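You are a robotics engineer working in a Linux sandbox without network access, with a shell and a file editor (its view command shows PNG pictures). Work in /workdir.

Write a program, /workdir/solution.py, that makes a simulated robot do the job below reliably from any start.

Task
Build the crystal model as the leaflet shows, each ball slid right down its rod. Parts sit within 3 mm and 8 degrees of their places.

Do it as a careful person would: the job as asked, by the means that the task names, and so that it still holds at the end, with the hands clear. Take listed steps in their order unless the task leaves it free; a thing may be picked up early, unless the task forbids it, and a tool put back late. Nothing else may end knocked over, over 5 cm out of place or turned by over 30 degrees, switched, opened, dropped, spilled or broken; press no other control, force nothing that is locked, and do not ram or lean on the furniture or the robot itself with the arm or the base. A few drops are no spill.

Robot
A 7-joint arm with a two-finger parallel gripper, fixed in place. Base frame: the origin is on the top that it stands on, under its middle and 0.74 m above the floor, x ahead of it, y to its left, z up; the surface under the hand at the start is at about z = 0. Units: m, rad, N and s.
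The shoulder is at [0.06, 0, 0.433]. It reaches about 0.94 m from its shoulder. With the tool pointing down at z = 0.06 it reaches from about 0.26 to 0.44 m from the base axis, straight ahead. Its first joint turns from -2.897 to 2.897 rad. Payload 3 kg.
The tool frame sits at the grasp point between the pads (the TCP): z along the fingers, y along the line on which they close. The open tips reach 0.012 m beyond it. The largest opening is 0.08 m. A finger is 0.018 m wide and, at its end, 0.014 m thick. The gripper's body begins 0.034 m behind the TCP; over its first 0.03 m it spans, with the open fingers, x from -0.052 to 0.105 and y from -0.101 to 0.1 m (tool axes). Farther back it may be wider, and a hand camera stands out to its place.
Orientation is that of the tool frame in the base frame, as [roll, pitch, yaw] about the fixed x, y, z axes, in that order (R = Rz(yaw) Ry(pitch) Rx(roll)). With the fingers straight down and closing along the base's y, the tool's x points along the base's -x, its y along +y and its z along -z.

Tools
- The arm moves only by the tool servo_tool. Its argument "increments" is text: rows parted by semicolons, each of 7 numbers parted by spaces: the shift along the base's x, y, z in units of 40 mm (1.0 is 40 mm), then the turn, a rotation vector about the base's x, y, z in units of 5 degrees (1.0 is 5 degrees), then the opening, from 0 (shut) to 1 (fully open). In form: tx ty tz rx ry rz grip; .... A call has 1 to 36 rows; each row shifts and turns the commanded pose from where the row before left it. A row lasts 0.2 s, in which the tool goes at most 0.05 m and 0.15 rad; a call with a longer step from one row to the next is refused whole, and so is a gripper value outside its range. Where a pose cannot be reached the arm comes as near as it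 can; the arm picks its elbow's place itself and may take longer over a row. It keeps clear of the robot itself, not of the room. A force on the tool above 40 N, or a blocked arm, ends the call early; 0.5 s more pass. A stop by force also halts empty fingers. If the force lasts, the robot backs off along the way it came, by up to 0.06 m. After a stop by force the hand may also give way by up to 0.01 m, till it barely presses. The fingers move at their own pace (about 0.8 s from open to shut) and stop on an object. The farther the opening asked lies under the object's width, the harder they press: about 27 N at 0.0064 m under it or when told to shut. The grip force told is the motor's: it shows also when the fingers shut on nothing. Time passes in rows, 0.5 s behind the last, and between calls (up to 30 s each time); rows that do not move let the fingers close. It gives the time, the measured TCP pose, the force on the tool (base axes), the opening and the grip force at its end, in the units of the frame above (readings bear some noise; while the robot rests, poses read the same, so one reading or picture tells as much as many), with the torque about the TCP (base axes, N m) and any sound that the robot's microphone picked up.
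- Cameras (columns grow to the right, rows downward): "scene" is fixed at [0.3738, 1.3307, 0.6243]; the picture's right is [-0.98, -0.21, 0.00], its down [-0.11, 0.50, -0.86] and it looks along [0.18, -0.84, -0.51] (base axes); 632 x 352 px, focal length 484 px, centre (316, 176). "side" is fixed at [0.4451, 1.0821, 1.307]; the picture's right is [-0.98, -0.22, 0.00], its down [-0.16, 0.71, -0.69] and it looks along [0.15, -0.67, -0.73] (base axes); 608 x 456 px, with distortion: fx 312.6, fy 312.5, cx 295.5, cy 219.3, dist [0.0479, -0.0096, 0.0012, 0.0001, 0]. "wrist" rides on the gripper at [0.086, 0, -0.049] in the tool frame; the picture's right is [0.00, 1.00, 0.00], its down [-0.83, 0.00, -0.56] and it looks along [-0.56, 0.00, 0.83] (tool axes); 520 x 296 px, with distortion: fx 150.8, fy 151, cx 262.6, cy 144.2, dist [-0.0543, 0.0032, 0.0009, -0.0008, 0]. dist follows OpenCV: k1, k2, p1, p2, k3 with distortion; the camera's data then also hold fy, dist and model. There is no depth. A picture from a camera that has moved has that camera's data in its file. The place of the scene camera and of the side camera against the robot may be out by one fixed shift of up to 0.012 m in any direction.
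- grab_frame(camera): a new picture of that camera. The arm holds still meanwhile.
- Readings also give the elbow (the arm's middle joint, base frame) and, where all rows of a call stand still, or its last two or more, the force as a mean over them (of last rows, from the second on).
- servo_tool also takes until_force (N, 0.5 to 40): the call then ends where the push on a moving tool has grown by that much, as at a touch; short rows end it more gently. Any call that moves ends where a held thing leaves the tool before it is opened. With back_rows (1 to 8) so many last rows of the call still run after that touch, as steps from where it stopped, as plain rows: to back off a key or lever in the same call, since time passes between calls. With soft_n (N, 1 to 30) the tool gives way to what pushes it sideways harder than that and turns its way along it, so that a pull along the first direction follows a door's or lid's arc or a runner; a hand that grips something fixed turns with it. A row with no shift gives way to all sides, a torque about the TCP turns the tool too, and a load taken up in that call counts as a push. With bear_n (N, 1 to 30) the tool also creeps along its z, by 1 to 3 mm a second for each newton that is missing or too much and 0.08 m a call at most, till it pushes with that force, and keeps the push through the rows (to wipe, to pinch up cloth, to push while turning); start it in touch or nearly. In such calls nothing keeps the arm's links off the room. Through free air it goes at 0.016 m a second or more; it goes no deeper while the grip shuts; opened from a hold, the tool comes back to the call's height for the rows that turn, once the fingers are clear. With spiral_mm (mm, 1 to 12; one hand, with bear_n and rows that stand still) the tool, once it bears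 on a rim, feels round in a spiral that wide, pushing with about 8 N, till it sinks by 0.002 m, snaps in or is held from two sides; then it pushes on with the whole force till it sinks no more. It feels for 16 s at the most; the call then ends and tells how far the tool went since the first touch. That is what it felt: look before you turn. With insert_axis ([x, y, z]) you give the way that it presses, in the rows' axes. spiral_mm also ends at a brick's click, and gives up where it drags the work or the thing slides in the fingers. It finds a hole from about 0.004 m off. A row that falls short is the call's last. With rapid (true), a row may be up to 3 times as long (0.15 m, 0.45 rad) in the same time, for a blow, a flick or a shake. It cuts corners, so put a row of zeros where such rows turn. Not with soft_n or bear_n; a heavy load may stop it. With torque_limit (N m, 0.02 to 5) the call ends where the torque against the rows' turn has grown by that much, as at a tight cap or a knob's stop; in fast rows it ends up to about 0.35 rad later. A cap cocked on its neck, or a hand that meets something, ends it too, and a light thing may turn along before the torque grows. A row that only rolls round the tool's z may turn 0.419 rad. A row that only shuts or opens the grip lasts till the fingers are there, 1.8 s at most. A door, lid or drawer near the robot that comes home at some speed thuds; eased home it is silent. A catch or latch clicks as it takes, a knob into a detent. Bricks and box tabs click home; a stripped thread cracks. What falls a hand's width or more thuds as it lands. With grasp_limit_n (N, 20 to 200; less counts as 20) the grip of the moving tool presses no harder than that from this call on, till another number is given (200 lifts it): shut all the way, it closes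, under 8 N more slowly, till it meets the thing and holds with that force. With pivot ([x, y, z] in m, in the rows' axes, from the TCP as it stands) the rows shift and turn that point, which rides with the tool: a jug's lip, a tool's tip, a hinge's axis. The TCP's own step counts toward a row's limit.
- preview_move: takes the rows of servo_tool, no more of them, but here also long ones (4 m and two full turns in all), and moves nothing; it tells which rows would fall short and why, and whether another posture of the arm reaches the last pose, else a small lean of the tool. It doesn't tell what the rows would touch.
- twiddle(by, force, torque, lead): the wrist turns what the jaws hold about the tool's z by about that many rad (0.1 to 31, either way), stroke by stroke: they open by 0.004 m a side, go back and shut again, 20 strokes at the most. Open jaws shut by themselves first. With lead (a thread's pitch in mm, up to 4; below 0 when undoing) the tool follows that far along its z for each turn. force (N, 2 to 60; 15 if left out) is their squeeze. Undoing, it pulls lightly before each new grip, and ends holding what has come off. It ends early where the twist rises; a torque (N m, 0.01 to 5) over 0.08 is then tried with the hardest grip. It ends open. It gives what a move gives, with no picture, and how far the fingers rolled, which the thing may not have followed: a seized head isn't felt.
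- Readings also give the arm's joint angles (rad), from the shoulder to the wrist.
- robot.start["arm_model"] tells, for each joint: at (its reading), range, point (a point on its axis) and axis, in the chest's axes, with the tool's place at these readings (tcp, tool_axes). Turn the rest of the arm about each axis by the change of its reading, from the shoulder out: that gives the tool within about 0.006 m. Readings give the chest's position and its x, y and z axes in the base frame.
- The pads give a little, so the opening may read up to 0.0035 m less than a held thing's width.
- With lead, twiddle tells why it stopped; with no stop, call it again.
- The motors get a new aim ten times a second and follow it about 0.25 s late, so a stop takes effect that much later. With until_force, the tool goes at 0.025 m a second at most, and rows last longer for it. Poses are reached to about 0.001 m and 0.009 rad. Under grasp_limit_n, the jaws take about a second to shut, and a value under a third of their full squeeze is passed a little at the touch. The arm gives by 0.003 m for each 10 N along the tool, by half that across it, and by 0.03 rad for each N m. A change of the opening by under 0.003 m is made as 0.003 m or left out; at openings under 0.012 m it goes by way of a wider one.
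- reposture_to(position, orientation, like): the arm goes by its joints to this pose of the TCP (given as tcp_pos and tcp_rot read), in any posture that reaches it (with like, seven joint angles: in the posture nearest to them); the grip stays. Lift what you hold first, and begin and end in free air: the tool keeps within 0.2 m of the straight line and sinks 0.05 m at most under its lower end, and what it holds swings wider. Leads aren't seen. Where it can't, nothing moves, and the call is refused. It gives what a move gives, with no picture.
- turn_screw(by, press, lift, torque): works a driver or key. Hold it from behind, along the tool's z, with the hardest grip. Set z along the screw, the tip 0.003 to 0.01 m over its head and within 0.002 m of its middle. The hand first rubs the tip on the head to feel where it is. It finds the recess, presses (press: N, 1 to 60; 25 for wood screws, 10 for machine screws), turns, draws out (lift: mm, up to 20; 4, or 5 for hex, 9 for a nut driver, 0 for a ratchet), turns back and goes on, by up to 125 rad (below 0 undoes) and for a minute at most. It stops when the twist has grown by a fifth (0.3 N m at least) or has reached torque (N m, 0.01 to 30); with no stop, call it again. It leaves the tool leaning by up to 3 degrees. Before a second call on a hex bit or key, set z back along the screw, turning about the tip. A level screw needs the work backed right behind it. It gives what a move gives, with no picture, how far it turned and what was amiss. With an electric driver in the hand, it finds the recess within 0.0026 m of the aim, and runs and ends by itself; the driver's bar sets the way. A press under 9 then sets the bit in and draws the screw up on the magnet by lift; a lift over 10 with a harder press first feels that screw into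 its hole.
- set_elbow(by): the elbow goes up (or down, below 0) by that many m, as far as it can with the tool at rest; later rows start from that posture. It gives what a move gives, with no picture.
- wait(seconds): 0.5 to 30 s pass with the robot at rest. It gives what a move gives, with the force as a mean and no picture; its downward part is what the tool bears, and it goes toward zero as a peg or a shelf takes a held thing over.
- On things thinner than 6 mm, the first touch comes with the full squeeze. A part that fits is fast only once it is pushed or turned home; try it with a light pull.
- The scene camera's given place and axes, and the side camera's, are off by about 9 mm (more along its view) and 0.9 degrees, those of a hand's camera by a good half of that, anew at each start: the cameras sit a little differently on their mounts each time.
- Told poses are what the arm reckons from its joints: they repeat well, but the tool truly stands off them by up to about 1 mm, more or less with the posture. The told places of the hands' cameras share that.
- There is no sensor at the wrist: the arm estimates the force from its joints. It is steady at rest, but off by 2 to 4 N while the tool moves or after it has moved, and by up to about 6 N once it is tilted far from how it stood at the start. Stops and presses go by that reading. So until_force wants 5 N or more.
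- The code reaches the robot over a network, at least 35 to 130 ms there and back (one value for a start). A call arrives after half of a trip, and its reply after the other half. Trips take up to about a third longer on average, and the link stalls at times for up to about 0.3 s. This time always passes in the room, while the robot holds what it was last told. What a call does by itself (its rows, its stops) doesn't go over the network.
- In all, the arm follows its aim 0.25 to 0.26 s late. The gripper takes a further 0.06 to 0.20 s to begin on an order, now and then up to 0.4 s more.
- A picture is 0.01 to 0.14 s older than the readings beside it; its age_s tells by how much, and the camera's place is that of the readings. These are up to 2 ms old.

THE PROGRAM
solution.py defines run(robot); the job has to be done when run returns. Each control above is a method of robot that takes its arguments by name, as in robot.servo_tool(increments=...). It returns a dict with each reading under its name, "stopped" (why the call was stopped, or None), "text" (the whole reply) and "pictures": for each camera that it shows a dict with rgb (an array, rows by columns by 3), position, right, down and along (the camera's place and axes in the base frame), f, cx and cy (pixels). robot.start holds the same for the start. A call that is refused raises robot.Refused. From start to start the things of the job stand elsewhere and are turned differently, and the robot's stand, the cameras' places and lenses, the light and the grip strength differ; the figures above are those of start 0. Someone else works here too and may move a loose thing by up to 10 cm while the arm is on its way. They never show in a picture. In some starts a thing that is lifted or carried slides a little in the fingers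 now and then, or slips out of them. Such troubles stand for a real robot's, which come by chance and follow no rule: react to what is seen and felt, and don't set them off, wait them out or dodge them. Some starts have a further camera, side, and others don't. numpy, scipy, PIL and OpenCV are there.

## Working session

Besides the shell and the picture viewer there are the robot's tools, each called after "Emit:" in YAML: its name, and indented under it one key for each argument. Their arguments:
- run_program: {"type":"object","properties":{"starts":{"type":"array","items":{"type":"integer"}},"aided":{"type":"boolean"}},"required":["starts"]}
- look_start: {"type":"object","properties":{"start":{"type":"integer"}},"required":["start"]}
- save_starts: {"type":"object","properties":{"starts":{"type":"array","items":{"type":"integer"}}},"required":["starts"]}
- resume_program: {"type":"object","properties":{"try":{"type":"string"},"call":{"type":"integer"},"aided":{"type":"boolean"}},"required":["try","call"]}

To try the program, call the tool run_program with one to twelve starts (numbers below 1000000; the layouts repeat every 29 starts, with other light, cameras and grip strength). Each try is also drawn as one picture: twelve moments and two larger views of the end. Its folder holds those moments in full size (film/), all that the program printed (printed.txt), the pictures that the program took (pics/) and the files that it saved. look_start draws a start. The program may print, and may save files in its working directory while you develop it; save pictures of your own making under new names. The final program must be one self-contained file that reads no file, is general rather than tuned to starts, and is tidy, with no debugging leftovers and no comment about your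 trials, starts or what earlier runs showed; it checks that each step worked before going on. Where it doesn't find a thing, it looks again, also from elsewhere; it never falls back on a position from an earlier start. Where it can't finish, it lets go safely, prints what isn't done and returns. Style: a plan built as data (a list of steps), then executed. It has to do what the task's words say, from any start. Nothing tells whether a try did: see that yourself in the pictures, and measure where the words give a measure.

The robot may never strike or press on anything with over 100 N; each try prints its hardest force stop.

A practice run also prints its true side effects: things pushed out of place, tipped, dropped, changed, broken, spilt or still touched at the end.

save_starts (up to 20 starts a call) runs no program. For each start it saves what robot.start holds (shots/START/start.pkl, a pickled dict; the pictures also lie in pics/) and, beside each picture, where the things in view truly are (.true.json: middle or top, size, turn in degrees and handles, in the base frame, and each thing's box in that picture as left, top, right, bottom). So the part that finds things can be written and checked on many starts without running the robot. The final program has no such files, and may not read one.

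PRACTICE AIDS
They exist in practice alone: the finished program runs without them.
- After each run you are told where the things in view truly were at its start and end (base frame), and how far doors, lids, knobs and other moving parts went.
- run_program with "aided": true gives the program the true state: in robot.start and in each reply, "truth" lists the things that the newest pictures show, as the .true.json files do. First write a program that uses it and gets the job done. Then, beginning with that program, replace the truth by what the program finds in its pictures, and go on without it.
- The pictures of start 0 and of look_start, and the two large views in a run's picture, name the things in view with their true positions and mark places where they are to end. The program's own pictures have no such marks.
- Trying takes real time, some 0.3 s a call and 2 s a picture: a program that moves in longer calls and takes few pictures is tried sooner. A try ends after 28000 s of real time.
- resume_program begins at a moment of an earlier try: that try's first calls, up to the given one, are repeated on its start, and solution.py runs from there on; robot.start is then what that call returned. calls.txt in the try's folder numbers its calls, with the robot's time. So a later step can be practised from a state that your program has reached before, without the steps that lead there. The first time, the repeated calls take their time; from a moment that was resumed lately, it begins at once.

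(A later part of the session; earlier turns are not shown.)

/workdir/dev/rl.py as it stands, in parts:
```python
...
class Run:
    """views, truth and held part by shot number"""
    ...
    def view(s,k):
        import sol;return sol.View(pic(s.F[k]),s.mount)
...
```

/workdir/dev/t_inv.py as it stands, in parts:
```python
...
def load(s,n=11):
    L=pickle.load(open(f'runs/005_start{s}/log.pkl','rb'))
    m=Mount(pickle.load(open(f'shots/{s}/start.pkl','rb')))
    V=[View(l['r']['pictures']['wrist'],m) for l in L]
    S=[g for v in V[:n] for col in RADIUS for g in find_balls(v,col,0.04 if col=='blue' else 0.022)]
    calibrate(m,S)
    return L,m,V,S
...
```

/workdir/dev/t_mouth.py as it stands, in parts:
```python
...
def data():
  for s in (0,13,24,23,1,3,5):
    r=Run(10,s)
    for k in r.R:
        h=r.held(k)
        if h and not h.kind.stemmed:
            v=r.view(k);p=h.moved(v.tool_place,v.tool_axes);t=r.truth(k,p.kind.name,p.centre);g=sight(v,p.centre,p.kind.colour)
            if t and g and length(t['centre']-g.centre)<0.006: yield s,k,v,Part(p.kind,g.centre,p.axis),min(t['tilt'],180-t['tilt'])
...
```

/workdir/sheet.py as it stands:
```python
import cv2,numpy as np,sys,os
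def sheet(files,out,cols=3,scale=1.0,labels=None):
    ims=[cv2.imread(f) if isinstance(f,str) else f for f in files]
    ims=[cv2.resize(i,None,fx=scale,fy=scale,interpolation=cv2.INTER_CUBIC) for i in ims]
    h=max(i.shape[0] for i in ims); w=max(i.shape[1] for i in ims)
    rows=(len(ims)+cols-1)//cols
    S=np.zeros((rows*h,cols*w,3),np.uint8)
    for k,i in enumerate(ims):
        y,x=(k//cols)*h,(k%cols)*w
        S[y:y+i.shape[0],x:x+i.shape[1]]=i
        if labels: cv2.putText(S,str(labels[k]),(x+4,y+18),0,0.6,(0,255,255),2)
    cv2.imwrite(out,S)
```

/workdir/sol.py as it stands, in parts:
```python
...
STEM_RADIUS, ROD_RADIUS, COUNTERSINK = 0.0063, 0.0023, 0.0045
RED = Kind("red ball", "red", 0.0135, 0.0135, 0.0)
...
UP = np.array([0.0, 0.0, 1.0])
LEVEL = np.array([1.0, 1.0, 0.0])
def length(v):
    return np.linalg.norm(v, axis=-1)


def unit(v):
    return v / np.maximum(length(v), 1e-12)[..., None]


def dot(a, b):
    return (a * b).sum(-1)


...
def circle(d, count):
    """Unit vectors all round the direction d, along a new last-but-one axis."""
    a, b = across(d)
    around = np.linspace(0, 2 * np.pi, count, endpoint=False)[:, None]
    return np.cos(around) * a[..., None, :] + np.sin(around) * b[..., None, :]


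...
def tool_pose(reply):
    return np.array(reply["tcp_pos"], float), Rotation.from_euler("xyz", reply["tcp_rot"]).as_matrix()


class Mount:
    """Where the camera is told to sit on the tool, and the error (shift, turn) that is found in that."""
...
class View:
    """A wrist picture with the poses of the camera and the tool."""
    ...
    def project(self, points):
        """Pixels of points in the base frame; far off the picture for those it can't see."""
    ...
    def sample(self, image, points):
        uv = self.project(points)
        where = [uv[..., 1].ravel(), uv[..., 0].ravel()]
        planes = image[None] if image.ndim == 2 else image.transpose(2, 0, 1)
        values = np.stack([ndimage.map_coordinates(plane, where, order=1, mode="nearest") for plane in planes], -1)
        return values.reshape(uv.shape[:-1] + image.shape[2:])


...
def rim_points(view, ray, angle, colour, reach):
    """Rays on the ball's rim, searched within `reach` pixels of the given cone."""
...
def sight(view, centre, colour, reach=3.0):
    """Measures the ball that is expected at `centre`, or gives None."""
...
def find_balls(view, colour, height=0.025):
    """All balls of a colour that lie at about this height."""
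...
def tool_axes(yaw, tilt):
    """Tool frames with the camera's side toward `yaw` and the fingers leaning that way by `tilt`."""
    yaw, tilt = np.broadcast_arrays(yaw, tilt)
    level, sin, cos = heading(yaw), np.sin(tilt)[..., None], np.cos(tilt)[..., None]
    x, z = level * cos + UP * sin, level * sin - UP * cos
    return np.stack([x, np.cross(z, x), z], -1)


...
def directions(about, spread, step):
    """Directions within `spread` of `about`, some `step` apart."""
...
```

```bash
cd /workdir && cat > /tmp/t3.py <<'E'
import sys;sys.path.insert(0,'/workdir/dev')
from rl import *
from sol import *
np.set_printoptions(precision=2,suppress=True,linewidth=200)
L=pickle.load(open('/workdir/runs/005_start23/log.pkl','rb'))
print(type(L),len(L)); 
e=L[1]
print(type(e), e.keys() if isinstance(e,dict) else [type(x) for x in e])
E
python /tmp/t3.py; cat dev/lib0.py | head -60; cat runs/010_start1/pics/014_wrist.json; ls runs/010_start1/pics | head -5
```

```text
<class 'list'> 11
<class 'dict'> dict_keys(['r', 'arm'])
import numpy as np, cv2, pickle, time
from scipy.spatial.transform import Rotation as Rot
np.set_printoptions(precision=4,suppress=True,linewidth=160)
def pose(r): return np.array(r['tcp_pos']), Rot.from_euler('xyz',r['tcp_rot']).as_matrix()
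def ori(az,tilt):
    # camera side points along az; fingers lean towards az by tilt
    a=np.radians(az);t=np.radians(tilt)
    u=np.array([np.cos(a),np.sin(a),0]);w=np.array([0,0,1.])
    z=u*np.sin(t)-w*np.cos(t); x=u*np.cos(t)+w*np.sin(t)
    return np.column_stack([x,np.cross(z,x),z])
class A:
    def __init__(s,robot):
        s.robot=robot;s.r=robot.start;s.g=1.0;s.log=[]
    def rows(s,dp,rv,n):
        return [list(dp/n/0.04)+list(np.degrees(rv)/n/5)+[s.g] for _ in range(n)]
    def send(s,rows,**k):
        for i in range(0,len(rows),36):
            t=time.time()
            s.r=s.robot.servo_tool(increments=';'.join(' '.join('%.5f'%v for v in r) for r in rows[i:i+36]),**k)
            s.dt=time.time()-t
            if s.r['stopped']: print('STOP',s.r['stopped']);break
        return s.r
    def go(s,p=None,R=None,step=0.035,say=True,**k):
        p0,R0=pose(s.r)
        p=p0 if p is None else np.array(p,float); R=R0 if R is None else R
        rv=Rot.from_matrix(R@R0.T).as_rotvec()
        n=int(max(1,np.ceil(np.linalg.norm(p-p0)/step),np.ceil(np.linalg.norm(rv)/0.12)))
        s.send(s.rows(p-p0,rv,n),**k)
        p1,R1=pose(s.r)
        if say: print('go',p,'err',(p1-p)*1000,np.degrees(Rot.from_matrix(R1@R.T).as_rotvec()),'F',s.r['contact_force'],'q',s.r['joint angles'],'t',s.r['time_s'],'dt %.1f'%s.dt,list(s.r.get('pictures',{})))
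    def spin(s,deg):
        n=int(np.ceil(abs(deg)/8))
        s.send(s.rows(np.zeros(3),np.radians([0,0,deg]),n))
    def grip(s,g,n=1,**k):
        s.g=g; s.send(s.rows(np.zeros(3),np.zeros(3),n),**k); print('grip',g,s.r['gripper_width'],s.r['gripper_force'],s.r['contact_force'])
    def shot(s,cam='wrist'):
        r=s.robot.grab_frame(camera=cam); s.log.append(dict(r=r,arm={k:v for k,v in s.r.items() if k!='pictures'})); return r
    def save(s): pickle.dump(s.log,open('log.pkl','wb'))
def pol(r,az,z,side=0):
    a=np.radians(az); return np.array([0.06+r*np.cos(a)-side*np.sin(a),r*np.sin(a)+side*np.cos(a),z])
{"position": [0.5865, 0.1649, 0.3927], "right": [-0.7133, 0.7008, -0.0002], "down": [0.64, 0.6516, 0.4071], "along": [0.2854, 0.2903, -0.9134], "f": 150.8, "cx": 262.6, "cy": 144.2, "fy": 151.0, "dist": [-0.0543, 0.0032, 0.0009, -0.0008, 0], "model": "radial", "age_s": 0.046}000_scene.json
000_scene.png
000_side.json
000_side.png
000_wrist.json
```

```bash
cd /workdir && cat > /tmp/t3.py <<'E'
import sys;sys.path.insert(0,'/workdir/dev')
from rl import *
from sol import *
np.set_printoptions(precision=2,suppress=True,linewidth=200)
for s in (23,2,24):
    L=pickle.load(open(f'/workdir/runs/005_start{s}/log.pkl','rb'))
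    st=pickle.load(open(f'/workdir/shots/{s}/start.pkl','rb'))
    m=Mount(st);print(s,m.place*1000,list(L[1]['r'].keys()))
    for e in L:
        if 'wrist' not in e['r']['pictures']: continue
        p=e['r']['pictures']['wrist'];pl,ax=tool_pose(e['arm'])
        v=View(p,m)
        print('   ',(p['position']-pl)@ax*1000,'tool diff base',(v.tool_place-pl)*1000,'rot',Rotation.from_matrix(ax.T@v.tool_axes).as_rotvec()*1000, 'yaw %.0f'%np.degrees(np.arctan2(ax[1,0],ax[0,0])))
E
python /tmp/t3.py
```

```text
23 [ 85.4   -1.32 -48.3 ] ['stopped', 'text', 'taken', 'truth', 'pictures']
    [ 85.7   -1.12 -48.3 ] tool diff base [-0.31  0.21 -0.02] rot [-0.4   0.22  0.11] yaw -180
    [ 86.31  -1.45 -48.4 ] tool diff base [-0.8  -0.26  0.2 ] rot [-1.62 -1.26 -0.33] yaw -164
    [ 85.43   1.38 -48.03] tool diff base [ 1.02 -2.6  -0.32] rot [-1.3   1.38 -0.17] yaw 16
    [ 85.74   0.4  -49.43] tool diff base [ 1.37 -1.19  1.1 ] rot [-1.46  1.35 -0.27] yaw 51
    [ 86.48   0.87 -48.08] tool diff base [-0.07 -2.46  0.21] rot [-1.03  0.57  0.57] yaw -29
    [ 86.92   0.23 -48.47] tool diff base [-0.91 -2.07  0.37] rot [-1.22  2.57  0.12] yaw -69
    [ 86.07   1.67 -48.6 ] tool diff base [ 0.52 -3.08  0.61] rot [-2.27  0.02  0.07] yaw 2
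    [ 85.74   0.58 -48.74] tool diff base [ 0.67 -1.96  0.54] rot [ 0.61  0.29 -2.33] yaw 16
    [ 87.05  -0.07 -48.13] tool diff base [-0.52 -2.1   0.36] rot [-1.18  0.59 -1.  ] yaw -64
    [ 85.99  -1.1  -48.19] tool diff base [-0.64  0.16  0.08] rot [-1.16 -1.77 -1.75] yaw -154
    [ 85.74   1.59 -48.3 ] tool diff base [ 1.56 -2.37  0.03] rot [-0.71  0.25  1.56] yaw 26
2 [ 86.71   0.43 -48.77] ['stopped', 'text', 'taken', 'truth', 'pictures']
    [ 86.51   0.6  -48.37] tool diff base [ 0.2  -0.01 -0.41] rot [1.19 0.08 1.42] yaw 180
    [ 86.48   0.4  -48.27] tool diff base [ 0.32 -0.16 -0.38] rot [ 1.46 -1.49  1.22] yaw -171
    [ 85.3   -1.42 -49.48] tool diff base [-1.71  1.55 -0.03] rot [ 0.92  1.65 -1.11] yaw 9
    [ 86.39  -0.57 -49.09] tool diff base [-1.04  0.48  0.15] rot [0.   0.09 0.79] yaw 44
    [ 85.07   0.27 -49.24] tool diff base [-1.36  1.05 -0.24] rot [-0.55 -0.42 -1.  ] yaw -36
    [ 85.9    1.07 -48.65] tool diff base [-0.65  0.55 -0.38] rot [-0.26  0.81  1.89] yaw -76
    [ 85.06  -0.45 -48.96] tool diff base [-1.52  1.02 -0.61] rot [-0.42 -1.15 -0.  ] yaw -6
    [ 85.71  -0.37 -48.3 ] tool diff base [-0.88  0.63 -0.83] rot [ 0.51 -1.61 -0.87] yaw 9
    [ 85.53   0.24 -48.74] tool diff base [-0.41  1.11 -0.37] rot [-0.5  -1.19 -2.11] yaw -71
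    [ 86.65   0.83 -48.59] tool diff base [-0.05  0.48 -0.08] rot [-0.1  -1.29 -0.71] yaw -161
    [ 85.38  -0.08 -48.84] tool diff base [-1.6   0.22  0.11] rot [-0.25 -1.9   2.72] yaw 19
24 [ 86.7    0.42 -48.47] ['stopped', 'text', 'taken', 'truth', 'pictures']
    [ 86.8    0.12 -48.37] tool diff base [-0.06 -0.39 -0.03] rot [ 0.72 -0.8   0.63] yaw 180
    [ 87.03   0.38 -48.37] tool diff base [-0.3  -0.13 -0.08] rot [-0.14 -0.25  0.63] yaw -172
    [ 84.7   -0.22 -49.02] tool diff base [-2.04  0.23 -0.37] rot [-1.32  0.71 -0.81] yaw 8
    [ 85.09  -1.04 -48.93] tool diff base [-2.22 -0.14 -0.24] rot [-1.39 -0.9   0.15] yaw 43
    [ 84.64   0.16 -48.88] tool diff base [-1.59  1.42 -0.43] rot [-2.29 -1.1   0.33] yaw -37
    [ 86.15   1.44 -48.86] tool diff base [-0.87  0.49  0.28] rot [ 1.87 -0.62  2.25] yaw -76
    [ 84.68   0.03 -49.14] tool diff base [-2.09  0.75 -0.41] rot [-0.59 -0.98  1.49] yaw -7
    [ 84.94  -0.81 -48.91] tool diff base [-1.98  0.92 -0.44] rot [-1.1  -1.12 -0.05] yaw 8
    [ 84.95   1.03 -48.82] tool diff base [-1.08  1.46 -0.31] rot [-0.96  0.58  0.9 ] yaw -72
    [ 86.98   0.31 -48.73] tool diff base [-0.26 -0.1   0.23] rot [-0.24  0.59 -0.93] yaw -162
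    [ 85.01  -0.56 -48.81] tool diff base [-1.99  0.51  0.19] rot [-0.11 -0.23  1.44] yaw 18
```

```bash
cd /workdir
cat dev/t_mouth.py; python - <<'E'
import pickle
L=pickle.load(open('/workdir/runs/005_start23/log.pkl','rb'))
print(L[2]['r']['text'][:600]); print(L[2]['r']['taken']); print(L[2]['arm']['text'][:900])
E
```

```text
import sys;sys.path.insert(0,'dev')
from rl import *
import sol;from sol import *
sol.note=lambda *a:None
def data():
  for s in (0,13,24,23,1,3,5):
    r=Run(10,s)
    for k in r.R:
        h=r.held(k)
        if h and not h.kind.stemmed:
            v=r.view(k);p=h.moved(v.tool_place,v.tool_axes);t=r.truth(k,p.kind.name,p.centre);g=sight(v,p.centre,p.kind.colour)
            if t and g and length(t['centre']-g.centre)<0.006: yield s,k,v,Part(p.kind,g.centre,p.axis),min(t['tilt'],180-t['tilt'])
if __name__=='__main__':
    ims=[];lab=[];E=[]
    for s,k,v,p,tilt in data():
        axes=directions(UP,0.8,0.025);m=np.nan_to_num(mouth_match(v,p.kind,p.centre,axes));a=axes[np.argmax(m)]
        e=np.degrees(np.arccos(a[2]))-tilt;E.append(e)
        if abs(e)>5 and len(ims)<14 and k%3==0:
            u=v.project(p.centre).astype(int);im=cv2.resize(cv2.cvtColor(np.clip((v.chroma+5)*60,0,255).astype(np.uint8),cv2.COLOR_GRAY2BGR),None,fx=3,fy=3)
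            for q in v.project(p.centre+p.kind.above*a+0.0045*circle(a,12)): cv2.circle(im,tuple(((q+.5)*3).astype(int)),1,(0,0,255),-1)
            ims.append(im[u[1]*3-100:u[1]*3+110,u[0]*3-100:u[0]*3+100]);lab.append(f'{s}:{k} {m.max():.2f} {m[:8].max():.2f}')
    print(len(E),np.mean(np.abs(E)>5));sheet(ims,'/tmp/a.png',7,1,lab)
taken

time_s: 9.8
tcp_pos: [0.7313, 0.1966, 0.361]
tcp_rot: [-3.138, -0.434, 0.281]
contact_force: [0.3, -0.1, -0.6]
moment: [0.12, 0.25, -0.26]
gripper_width: 0.08
gripper_force: 0.0
joint angles: [0.194, 0.36, 0.093, 1.925, -0.065, 0.424, -3.094]
elbow: [0.2428, 0.0441, 0.7]
joints allow a turn about the tool's z of: [5.76, -1.047]
chest position: [0.0001, -0.0001, 0.4329]
chest axes: [[1.0, 0.0, 0.0], [0.0, 1.0, 0.0], [0.0, 0.0, 1.0]]
```

```bash
cd /workdir && cat > /tmp/t4.py <<'E'
import sys;sys.path.insert(0,'/workdir/dev')
from t_mouth import *
ims=[];lab=[]
seen={}
for s,k,v,p,tilt in data():
    key=(s,p.kind.name,int(np.degrees(np.arcsin(v.tool_axes[2,0]))//10))
    if tilt>2 or key in seen: continue
    seen[key]=1
    u=v.project(p.centre).astype(int);z=5
    im=cv2.resize((255*np.clip(v.rgb[...,::-1]/200,0,1)**0.7).astype(np.uint8),None,fx=z,fy=z,interpolation=cv2.INTER_CUBIC)
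    for q in v.project(p.centre+p.kind.above*UP+0.0045*circle(UP,8)): cv2.circle(im,tuple(((q+.5)*z).astype(int)),1,(255,255,255),-1)
    ims.append(im[u[1]*z-150:u[1]*z+170,u[0]*z-150:u[0]*z+150]);lab.append(f'{s}:{k} {key[2]}')
print(len(ims));sheet(ims[:18],'/tmp/a.png',6,1,lab[:18])
E
python /tmp/t4.py
```

```text
16
```

View /tmp/a.png

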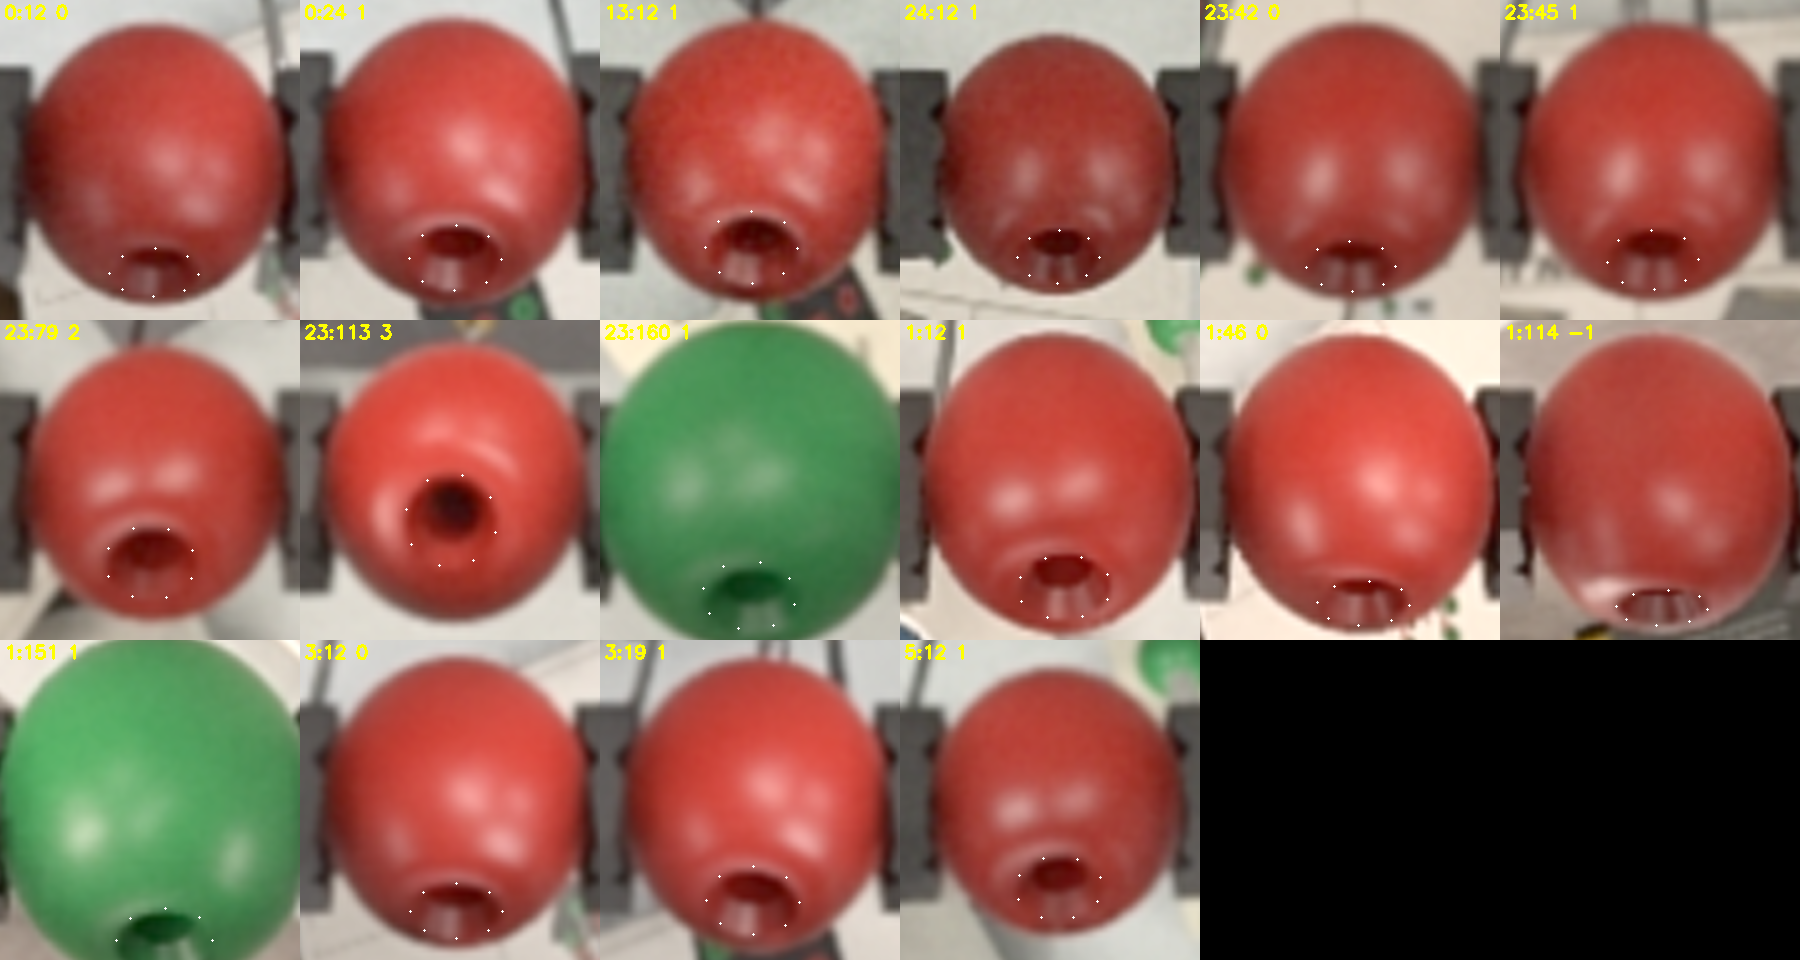

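```bash
cd /workdir && cat > /tmp/t4.py <<'E'
import sys;sys.path.insert(0,'/workdir/dev')
from t_mouth import *
D=list(data())
def lens(view,kind,centre,axes,depth,b,img):
    mouth,around=centre+kind.above*axes,circle(axes,16)
    eye=unit(view.place-mouth);facing=np.maximum(dot(eye,axes),0.3)[:,None]
    rim=(depth*(eye/facing-axes))[:,None]+0.003*around
    rim*=np.minimum(1,COUNTERSINK/length(rim))[...,None]
    out=np.cross(np.roll(rim,-1,1)-np.roll(rim,1,1),eye[:,None]);out=unit(out)*b*length(view.place-centre)/view.f
    c=view.sample(img,mouth[:,None]+rim+out)-view.sample(img,mouth[:,None]+rim-out)
    c=np.clip(c,-1,1)
    return np.where(dot(eye,axes)>0.4,c.mean(1),0)
axes=directions(UP,0.7,0.025)
for name in ('chroma','shade','dom'):
  for depth,b in ((.0025,1.2),(.003,1.2),(.0035,1.2),(.003,1.8)):
    E=[];M=[];X=[]
    for s,k,v,p,tilt in D[::2]:
        img=np.log(v.light[...,0 if p.kind is RED else 1]+.003) if name=='dom' else getattr(v,name)
        m=lens(v,p.kind,p.centre,axes,depth,b,img);a=axes[np.argmax(m)]
        near=length(axes-a)*p.kind.above<0.003;a=unit(np.maximum(m-.8*m.max(),0)*near@axes)
        E.append(np.degrees(np.arccos(a[2]))-tilt);M.append(m.max())
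        if tilt<=1: X.append(np.degrees(a@np.array([unit(v.tool_axes[:,0]*LEVEL),v.tool_axes[:,1]]).T))
    E=np.array(E);M=np.array(M);X=np.array(X);ok=M>.2
    print(name,depth,b,'bad %.2f'%np.mean(np.abs(E)>5),'strong %.2f bad-strong %.3f'%(ok.mean(),np.mean(np.abs(E[ok])>5)),'M',np.percentile(M,[5,50]).round(2),'bias',np.median(X,0).round(1),'mad',np.percentile(np.abs(X-np.median(X,0)),[50,90],axis=0).round(1).T.ravel())
E
python /tmp/t4.py
```

```text
chroma 0.0025 1.2 bad 0.15 strong 0.75 bad-strong 0.020 M [0.11 0.88] bias [-1.  -0.1] mad [0.6 4.1 0.5 1.4]
chroma 0.003 1.2 bad 0.15 strong 0.75 bad-strong 0.019 M [0.12 0.79] bias [-1.5  0.4] mad [0.9 5.2 0.7 2.8]
chroma 0.0035 1.2 bad 0.18 strong 0.74 bad-strong 0.027 M [0.11 0.53] bias [-1.6  0.1] mad [1.1 5.2 1.  3. ]
chroma 0.003 1.8 bad 0.21 strong 0.89 bad-strong 0.121 M [0.16 0.77] bias [-1.8  0.2] mad [1.  6.3 1.  3.2]
shade 0.0025 1.2 bad 0.22 strong 0.75 bad-strong 0.032 M [0.15 0.91] bias [-0.8 -0.1] mad [0.6 3.9 0.6 1.4]
shade 0.003 1.2 bad 0.25 strong 0.76 bad-strong 0.045 M [0.15 0.85] bias [-1.6  0.4] mad [0.8 5.4 0.7 2.8]
shade 0.0035 1.2 bad 0.25 strong 0.75 bad-strong 0.084 M [0.15 0.56] bias [-2.   0.1] mad [1.1 5.6 1.1 4.2]
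shade 0.003 1.8 bad 0.19 strong 0.96 bad-strong 0.174 M [0.21 0.8 ] bias [-1.7  0.3] mad [1.2 6.1 1.  2.9]
dom 0.0025 1.2 bad 0.17 strong 0.75 bad-strong 0.020 M [0.12 0.9 ] bias [-0.9 -0.1] mad [0.6 4.  0.5 1.4]
dom 0.003 1.2 bad 0.16 strong 0.74 bad-strong 0.020 M [0.13 0.82] bias [-1.5  0.4] mad [0.9 5.3 0.7 2.7]
dom 0.0035 1.2 bad 0.18 strong 0.74 bad-strong 0.040 M [0.12 0.54] bias [-1.7  0. ] mad [1.2 5.3 1.  3. ]
dom 0.003 1.8 bad 0.20 strong 0.90 bad-strong 0.125 M [0.18 0.77] bias [-1.8  0.3] mad [1.  6.2 1.  3.1]
```

```bash
cd /workdir && sed -i "s/for name in ('chroma','shade','dom'):/for name in ('chroma',):/; s/((.0025,1.2),(.003,1.2),(.0035,1.2),(.003,1.8))/((.0018,1.2),(.002,1.0),(.0022,1.2),(.0022,0.9),(.0025,.9))/; s/ok=M>.2/ok=M>.35/" /tmp/t4.py && cat >> /tmp/t4.py <<'E'
    print('   ',[(D[2*i][0],D[2*i][1],D[2*i][4],round(E[i]),round(M[i],2)) for i in np.flatnonzero(ok&(np.abs(E)>4))])
E
python /tmp/t4.py | sed 's/np.float64//g'; cat dev/t_id.py dev/t_axis.py dev/t_scene.py
```

```text
chroma 0.0018 1.2 bad 0.17 strong 0.68 bad-strong 0.007 M [0.07 0.88] bias [ 0.  -0.1] mad [0.5 3.2 0.5 1.5]
    [(23, 123, 10, 7, np.float32(0.73))]
chroma 0.002 1.0 bad 0.19 strong 0.67 bad-strong 0.007 M [0.06 0.85] bias [-0.2 -0.1] mad [0.5 3.3 0.5 1.5]
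    [(23, 123, 10, 7, np.float32(0.67))]
chroma 0.0022 1.2 bad 0.18 strong 0.67 bad-strong 0.007 M [0.09 0.88] bias [-0.5 -0.2] mad [0.5 3.7 0.7 1.8]
    [(23, 123, 10, 7, np.float32(0.74))]
chroma 0.0022 0.9 bad 0.21 strong 0.66 bad-strong 0.007 M [0.06 0.83] bias [-0.5 -0.1] mad [0.5 3.5 0.5 1.5]
    [(23, 123, 10, 8, np.float32(0.63))]
chroma 0.0025 0.9 bad 0.18 strong 0.66 bad-strong 0.007 M [0.07 0.82] bias [-0.8 -0. ] mad [0.6 3.9 0.5 1.5]
    [(23, 123, 10, 8, np.float32(0.63))]
import sys;sys.path.insert(0,'dev')
from t_inv import *
import sol
out=[]
sol.note=lambda *a:out.append(a)
for s in (0,2,13,24,9,23):
    L,m,V,S=load(s,8);T=truths(L);R={};out.clear()
    sc=Scene();sc.map(V[:8],[g for g in S])
    for p in sc.parts:
        t=min(T,key=lambda t:length(t[1]-p.centre))
        if t[0]!=p.kind.name or p.upright!=(t[2] in (0,180)): print('BAD',t,p.kind.name,p.axis)
        if p.kind.colour=='green': R.setdefault((t[0][:5],'up'),[]).append(stem_cover(nearest_views(V[:8],p.centre),'green',p.centre,UP[None]))
    for o in out:
        if o[0].strip() in ('st','id'):
            t=min(T,key=lambda t:length(t[1]-o[2]));R.setdefault((t[0][:5],o[0].strip(),t[2]%180),[]).append(np.round(o[5:7],2))
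    print(s,len(sc.parts),' '.join('%s %s %s'%(k,np.min(v,0).round(2),np.max(v,0).round(2)) for k,v in R.items() if k[1]!='id'))
import sys;sys.path.insert(0,'dev')
from rl import *
import sol;from sol import *
sol.note=lambda *a:None
np.set_printoptions(precision=2,suppress=True,linewidth=160)
d=rundir(8);F=files(d)
m=Mount(pickle.load(open('shots/2/start.pkl','rb')));m.error=np.array([-0.0003,-0.0059,0.0026,0.0051,0.0091,-0.0065])
K={k.name:k for k in (RED,BLUE,GREEN,LONG_GREEN)}
H=[];kind=None
for l in open(d+'/notes.txt'):
    if l.startswith('pick') or l.startswith('shift'):
        kind=K[re.match(r'\w+ (.*?) \[',l)[1]];first=True
        t=re.search(r'tilt ([\d.]+)',l);tilt=float(t[1]) if t else None
    if l.startswith('   held') and tilt is not None:
        c=np.array(re.search(r'\[(.*?)\]',l)[1].split(),float)/1000;n=int(l.split('#')[1])
        if first or kind.stemmed: H.append((n,kind,c,UP@tool_axes(0.,np.radians(tilt))))
        first=False
def views():
    for n,kind,c,ax in H:
        v=View(pic(F[n]),m);p=Part(kind,c,ax).moved(v.tool_place,v.tool_axes)
        s=sight(v,p.centre,kind.colour)
        yield n,v,Part(kind,s.centre,p.axis)
if __name__=='__main__':
  ims=[];labs=[]
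  for n,v,p in views():
    if p.kind.stemmed and n not in (18,90,131,137,159): continue
    im=cv2.resize(cv2.imread(F[n]),None,fx=8,fy=8,interpolation=cv2.INTER_CUBIC)
    top=p.centre+p.kind.above*p.axis
    for r,s in ((0.003,0.0025*(not p.kind.stemmed)),(0.0063 if p.kind.stemmed else 0.0055,0)):
        for u in v.project(top-s*p.axis+r*circle(p.axis,24)): cv2.circle(im,tuple(np.round((u+.5)*8-.5).astype(int)),1,(0,255,255),-1)
    u=((v.project(top)+.5)*8).astype(int);ims.append(im[u[1]-130:u[1]+130,u[0]-150:u[0]+150]);labs.append(n)
  sheet(ims,'/tmp/a.png',5,1,labs)
import sys,pickle,time;sys.path.insert(0,'.');sys.path.insert(0,'dev')
import sol
from sol import *
from t_inv import load,truths
from sheet import sheet
sol.note=lambda *a:None
np.set_printoptions(precision=3,suppress=True,linewidth=160)
def yt(axes,p): return int(round((np.degrees(np.arctan2(axes[1,0],axes[0,0])-bearing(p))+180)%360-180)),int(round(np.degrees(np.arcsin(axes[2,0]))))
def dry(sc):
    out=[]
    for step in PLAN:
        rods=tuple(r for r in step.rods if step not in sc.stacks[r])
        P=[p for p in sc.parts if p.kind is step.kind]
        if not P: out.append('MISSING');continue
        for p in P: p.axis=UP
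        room,part,axes=choose_pick(sc,P,rods)
        held=part.within(tool_place(part,axes),axes);sc.parts.remove(part)
        r2,rod,ax2=choose_rod(sc,held,rods);sc.stacks[rod].append(step)
        out.append('%s r%.2f %s %.1f>%d %.1f'%(step.kind.name[0],reach_of(part.centre),yt(axes,part.centre),room,yt(ax2,sc.tip(rod))[0],r2))
    return ' | '.join(out)
if __name__=='__main__':
 maps=[]
 for s in (0,2,13,24,9,23):
    L,m,V,S=load(s,8);T=truths(L);sc=Scene();t0=time.time()
    ok=sc.map(V[1:8],S);print(s,ok,len(sc.parts),len(sc.trays),'t %.1f'%(time.time()-t0))
    for p in sc.parts:
        t=min(T,key=lambda t:length(t[1]-p.centre))
        if length(p.centre-t[1])>0.004 or t[0]!=p.kind.name or p.upright!=(t[2] in (0,180)): print('   BAD',t[0],t[2],p.kind.name,p.centre,p.axis)
    im=cv2.applyColorMap(np.clip(np.sqrt(sc.relief/0.28)*255,0,255).astype(np.uint8),cv2.COLORMAP_JET)
    for b in sc.obstacles(): cv2.circle(im,tuple(np.round((b[:3]-sc.chart.corner)[1::-1]/0.004).astype(int)),int(b[3]/0.004),(255,255,255),-1)
    maps.append(im);t0=time.time();
    for p in sc.parts:
        if not p.upright:
            t0=time.time();c=choose_carry(sc,p);print('  carry',c[0],yt(c[1],p.centre),c[2],yt(c[3],c[2]),'%.1f'%(time.time()-t0))
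            for h in range(0,180,30):
                p.axis=heading(np.radians(h))*0.985+0.17*UP;c=choose_turn(sc,p);print('  turn',h,'%.2f'%c[0],c[1] is not None and (yt(c[1],p.centre),yt(c[3],c[2])),'carry %.2f'%choose_carry(sc,p)[0],end='')
            print()
    print('  ',dry(sc).split(' | ')[-4:])
 sheet(maps,'pics/b.png',cols=3,scale=1.5)
```

```bash
cd /workdir && grep -e '^pick' -e TROUBLE -e '^survey' runs/010_start23/notes.txt | head -9 | cut -c1-200; grep -e '^pick' -e TROUBLE -e '^shift' runs/010_start3/notes.txt | sed -n '7,20p' | cut -c1-160; python dev/rl.py 10:23 /tmp/a1.png 1 0,0,520,296 3 11 12 21 ; python dev/rl.py 10:3 /tmp/a2.png 1 0,0,520,296 3 75 76 165;  python dev/rl.py 10:13 /tmp/a3.png 1 0,0,520,296 3 25 33 38; python -c "
import cv2,numpy as np
cv2.imwrite('/tmp/a.png',np.vstack([cv2.imread('/tmp/a%d.png'%k) for k in (1,2,3)]))"
```

```text
survey [ 0.0046  0.0047  0.0051 -0.0109  0.0034  0.0103] ['l', 'l', 'l', 'l', 't', 'r', 'r', 'r', 'r', 'p', 'p', 'r?', 'p', 'p', 'r'] 2
pick red ball [0.7104 0.4278 0.021 ] r 0.778 room 0.768 tilt 15.000 t 27.900
TROUBLE the arm was stopped on its way the held thing left the tool; the commanded pose is now the measured one 0.000 52.600 # 11
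survey [ 0.0046  0.0047  0.0051 -0.0109  0.0034  0.0103] ['l', 'l', 'l', 'l', 'r', 'r', 'r', 'r', 'r?', 'p', 'p', 'p', 'p', 'r?'] 2
pick red ball [0.7759 0.3694 0.0211] r 0.806 room 0.786 tilt 20.000 t 80.800
TROUBLE the fingers met something beside the red ball stopped in row 3: the force on the tool changed by as much as was asked; the commanded pose now lies on the row's line, as far along as the tool g
survey [ 0.0046  0.0047  0.0051 -0.0109  0.0034  0.0103] ['l', 'l', 'l', 'l', 'r', 'r', 'r', 'r', 'r?', 'p', 'p', 'p', 'p', 'r?'] 2
pick red ball [0.776  0.3695 0.0211] r 0.806 room 0.768 tilt 20.000 t 128.700
TROUBLE the fingers met something beside the red ball stopped in row 3: the force on the tool changed by as much as was asked; the commanded pose now lies on the row's line, as far along as the tool g
pick red ball [0.2183 0.6666 0.0141] r 0.685 room 0.843 tilt 0.000 t 309.300
TROUBLE the way up was blocked stopped in row 5: the held thing left the tool; the commanded pose is now the measured one 0.000 325.100 # 75
pick red ball [0.2171 0.6678 0.0141] r 0.686 room 0.847 tilt 0.000 t 397.200
TROUBLE the part wouldn't go on its rod None 0.027 458.800 # 106
TROUBLE the part wouldn't go on its rod None 0.027 540.200 # 131
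TROUBLE the part wouldn't go on its rod None 0.027 623.600 # 156
TROUBLE the arm was stopped on its way the held thing left the tool; the commanded pose is now the measured one 0.000 660.000 # 164
pick red ball [0.1906 0.6292 0.0141] r 0.643 room 0.054 tilt 35.000 t 726.800
shift red ball [0.1906 0.6292 0.0141] [0. 0. 1.] 0.744 [0.308  0.5557 0.0183] [35. 35.]
TROUBLE the fingers met something beside the red ball stopped in row 6: the force on the tool changed by as much as was asked; the commanded pose now lies on th
```

View /tmp/a.png

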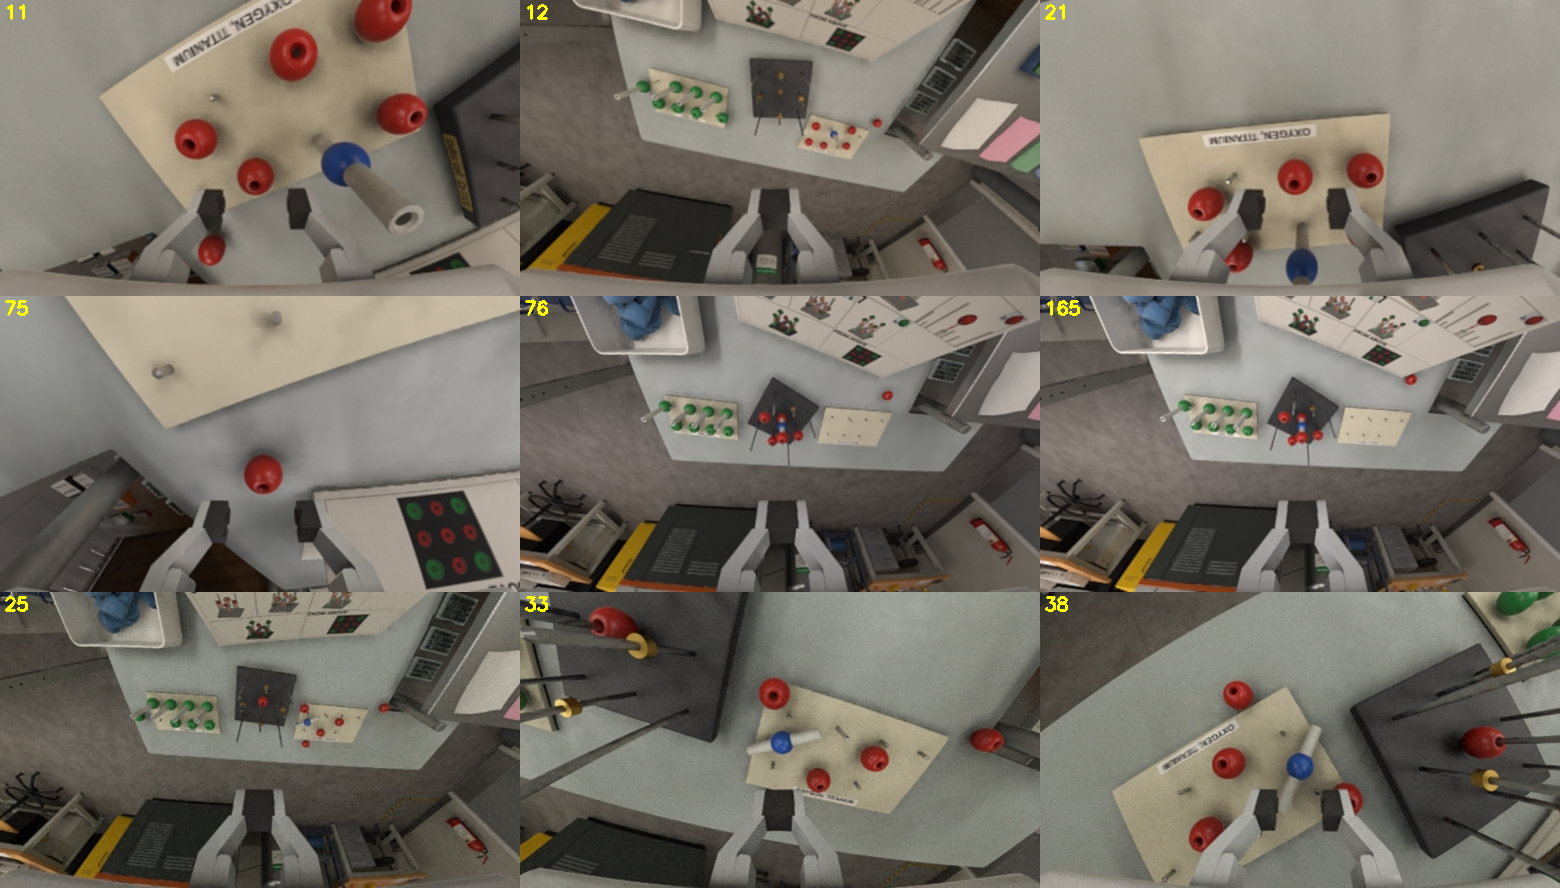

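```bash
cd /workdir && cat > /tmp/t5.py <<'E'
import sys;sys.path.insert(0,'/workdir/dev')
from rl import *
import sol
from sol import *
np.set_printoptions(precision=3,suppress=True,linewidth=200)
ims=[];lab=[]
for s in (5,13):
  r=Run(10,s)
  for k in range(2,10):
    v=r.view(k);t=[t for t in r.R[k][1] if 'blue' in t['name']]
    if not t: continue
    c=np.array(t[0]['centre']);u=v.project(c).astype(int)
    g=sight(v,c,'blue');f=find_balls(v,'blue',0.04)
    d=length(c-v.place);rim=rim_points(v,unit(c-v.place),np.arcsin(.013/d),'blue',3)
    print(s,k,c,g and round(g.support,2),[round(x.support,2) for x in f],len(rim),'rpx %.1f'%(v.f*.013/d),v.rgb[u[1]-3,u[0]].round())
    ims.append(cv2.resize(cv2.imread(r.F[k])[u[1]-20:u[1]+20,u[0]-20:u[0]+20],(200,200),interpolation=cv2.INTER_CUBIC));lab.append(f'{s}:{k}')
sheet(ims,'/tmp/a.png',8,1,lab)
E
python /tmp/t5.py; grep support runs/010_start5/notes.txt | head -2
```

```text
5 2 [0.71  0.279 0.05 ] 0.36 [] 18 rpx 3.7 [ 75.  82. 103.]
5 3 [0.71  0.279 0.05 ] None [] 0 rpx 3.4 [33. 33. 27.]
5 4 [0.71  0.279 0.05 ] 0.38 [] 24 rpx 5.2 [ 59.  76. 120.]
5 5 [0.71  0.279 0.05 ] None [] 6 rpx 6.4 [ 53.  71. 123.]
5 6 [0.71  0.279 0.05 ] 0.53 [] 64 rpx 3.0 [35. 46. 74.]
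5 7 [0.71  0.279 0.05 ] 0.69 [] 64 rpx 3.1 [65. 73. 91.]
5 8 [0.71  0.279 0.05 ] 0.61 [np.float64(0.58)] 36 rpx 4.6 [ 36.  55. 102.]
5 9 [0.71  0.279 0.05 ] None [] 17 rpx 6.1 [ 43.  62. 109.]
13 2 [0.358 0.668 0.05 ] None [] 2 rpx 3.8 [58. 68. 88.]
13 3 [0.358 0.668 0.05 ] None [] 4 rpx 3.7 [116. 112. 105.]
   support [('r', 7.6), ('g', 6.8), ('r', 6.5), ('r', 6.0), ('r', 5.8), ('r', 5.8), ('g', 5.7), ('g', 5.4), ('g', 5.3), ('r', 4.8), ('g', 3.8), ('g', 3.8), ('g', 4.2), ('g', 3.6)]
   support [('r', 7.6), ('g', 6.8), ('r', 6.5), ('r', 6.0), ('r', 5.8), ('g', 5.6), ('g', 5.5), ('g', 5.3), ('r', 4.8), ('g', 4.2), ('g', 3.8), ('g', 3.8), ('g', 3.5)]Traceback (most recent call last):
  File "/tmp/t5.py", line 16, in <module>
    ims.append(cv2.resize(cv2.imread(r.F[k])[u[1]-20:u[1]+20,u[0]-20:u[0]+20],(200,200),interpolation=cv2.INTER_CUBIC));lab.append(f'{s}:{k}')
               ~~~~~~~~~~^^^^^^^^^^^^^^^^^^^^^^^^^^^^^^^^^^^^^^^^^^^^^^^^^^^^^^^^^^^^^^^^^^^^^^^^^^^^^^^^^^^^^^^^^^^^^
cv2.error: OpenCV(4.12.0) /io/opencv/modules/imgproc/src/resize.cpp:4208: error: (-215:Assertion failed) !ssize.empty() in function 'resize'
```

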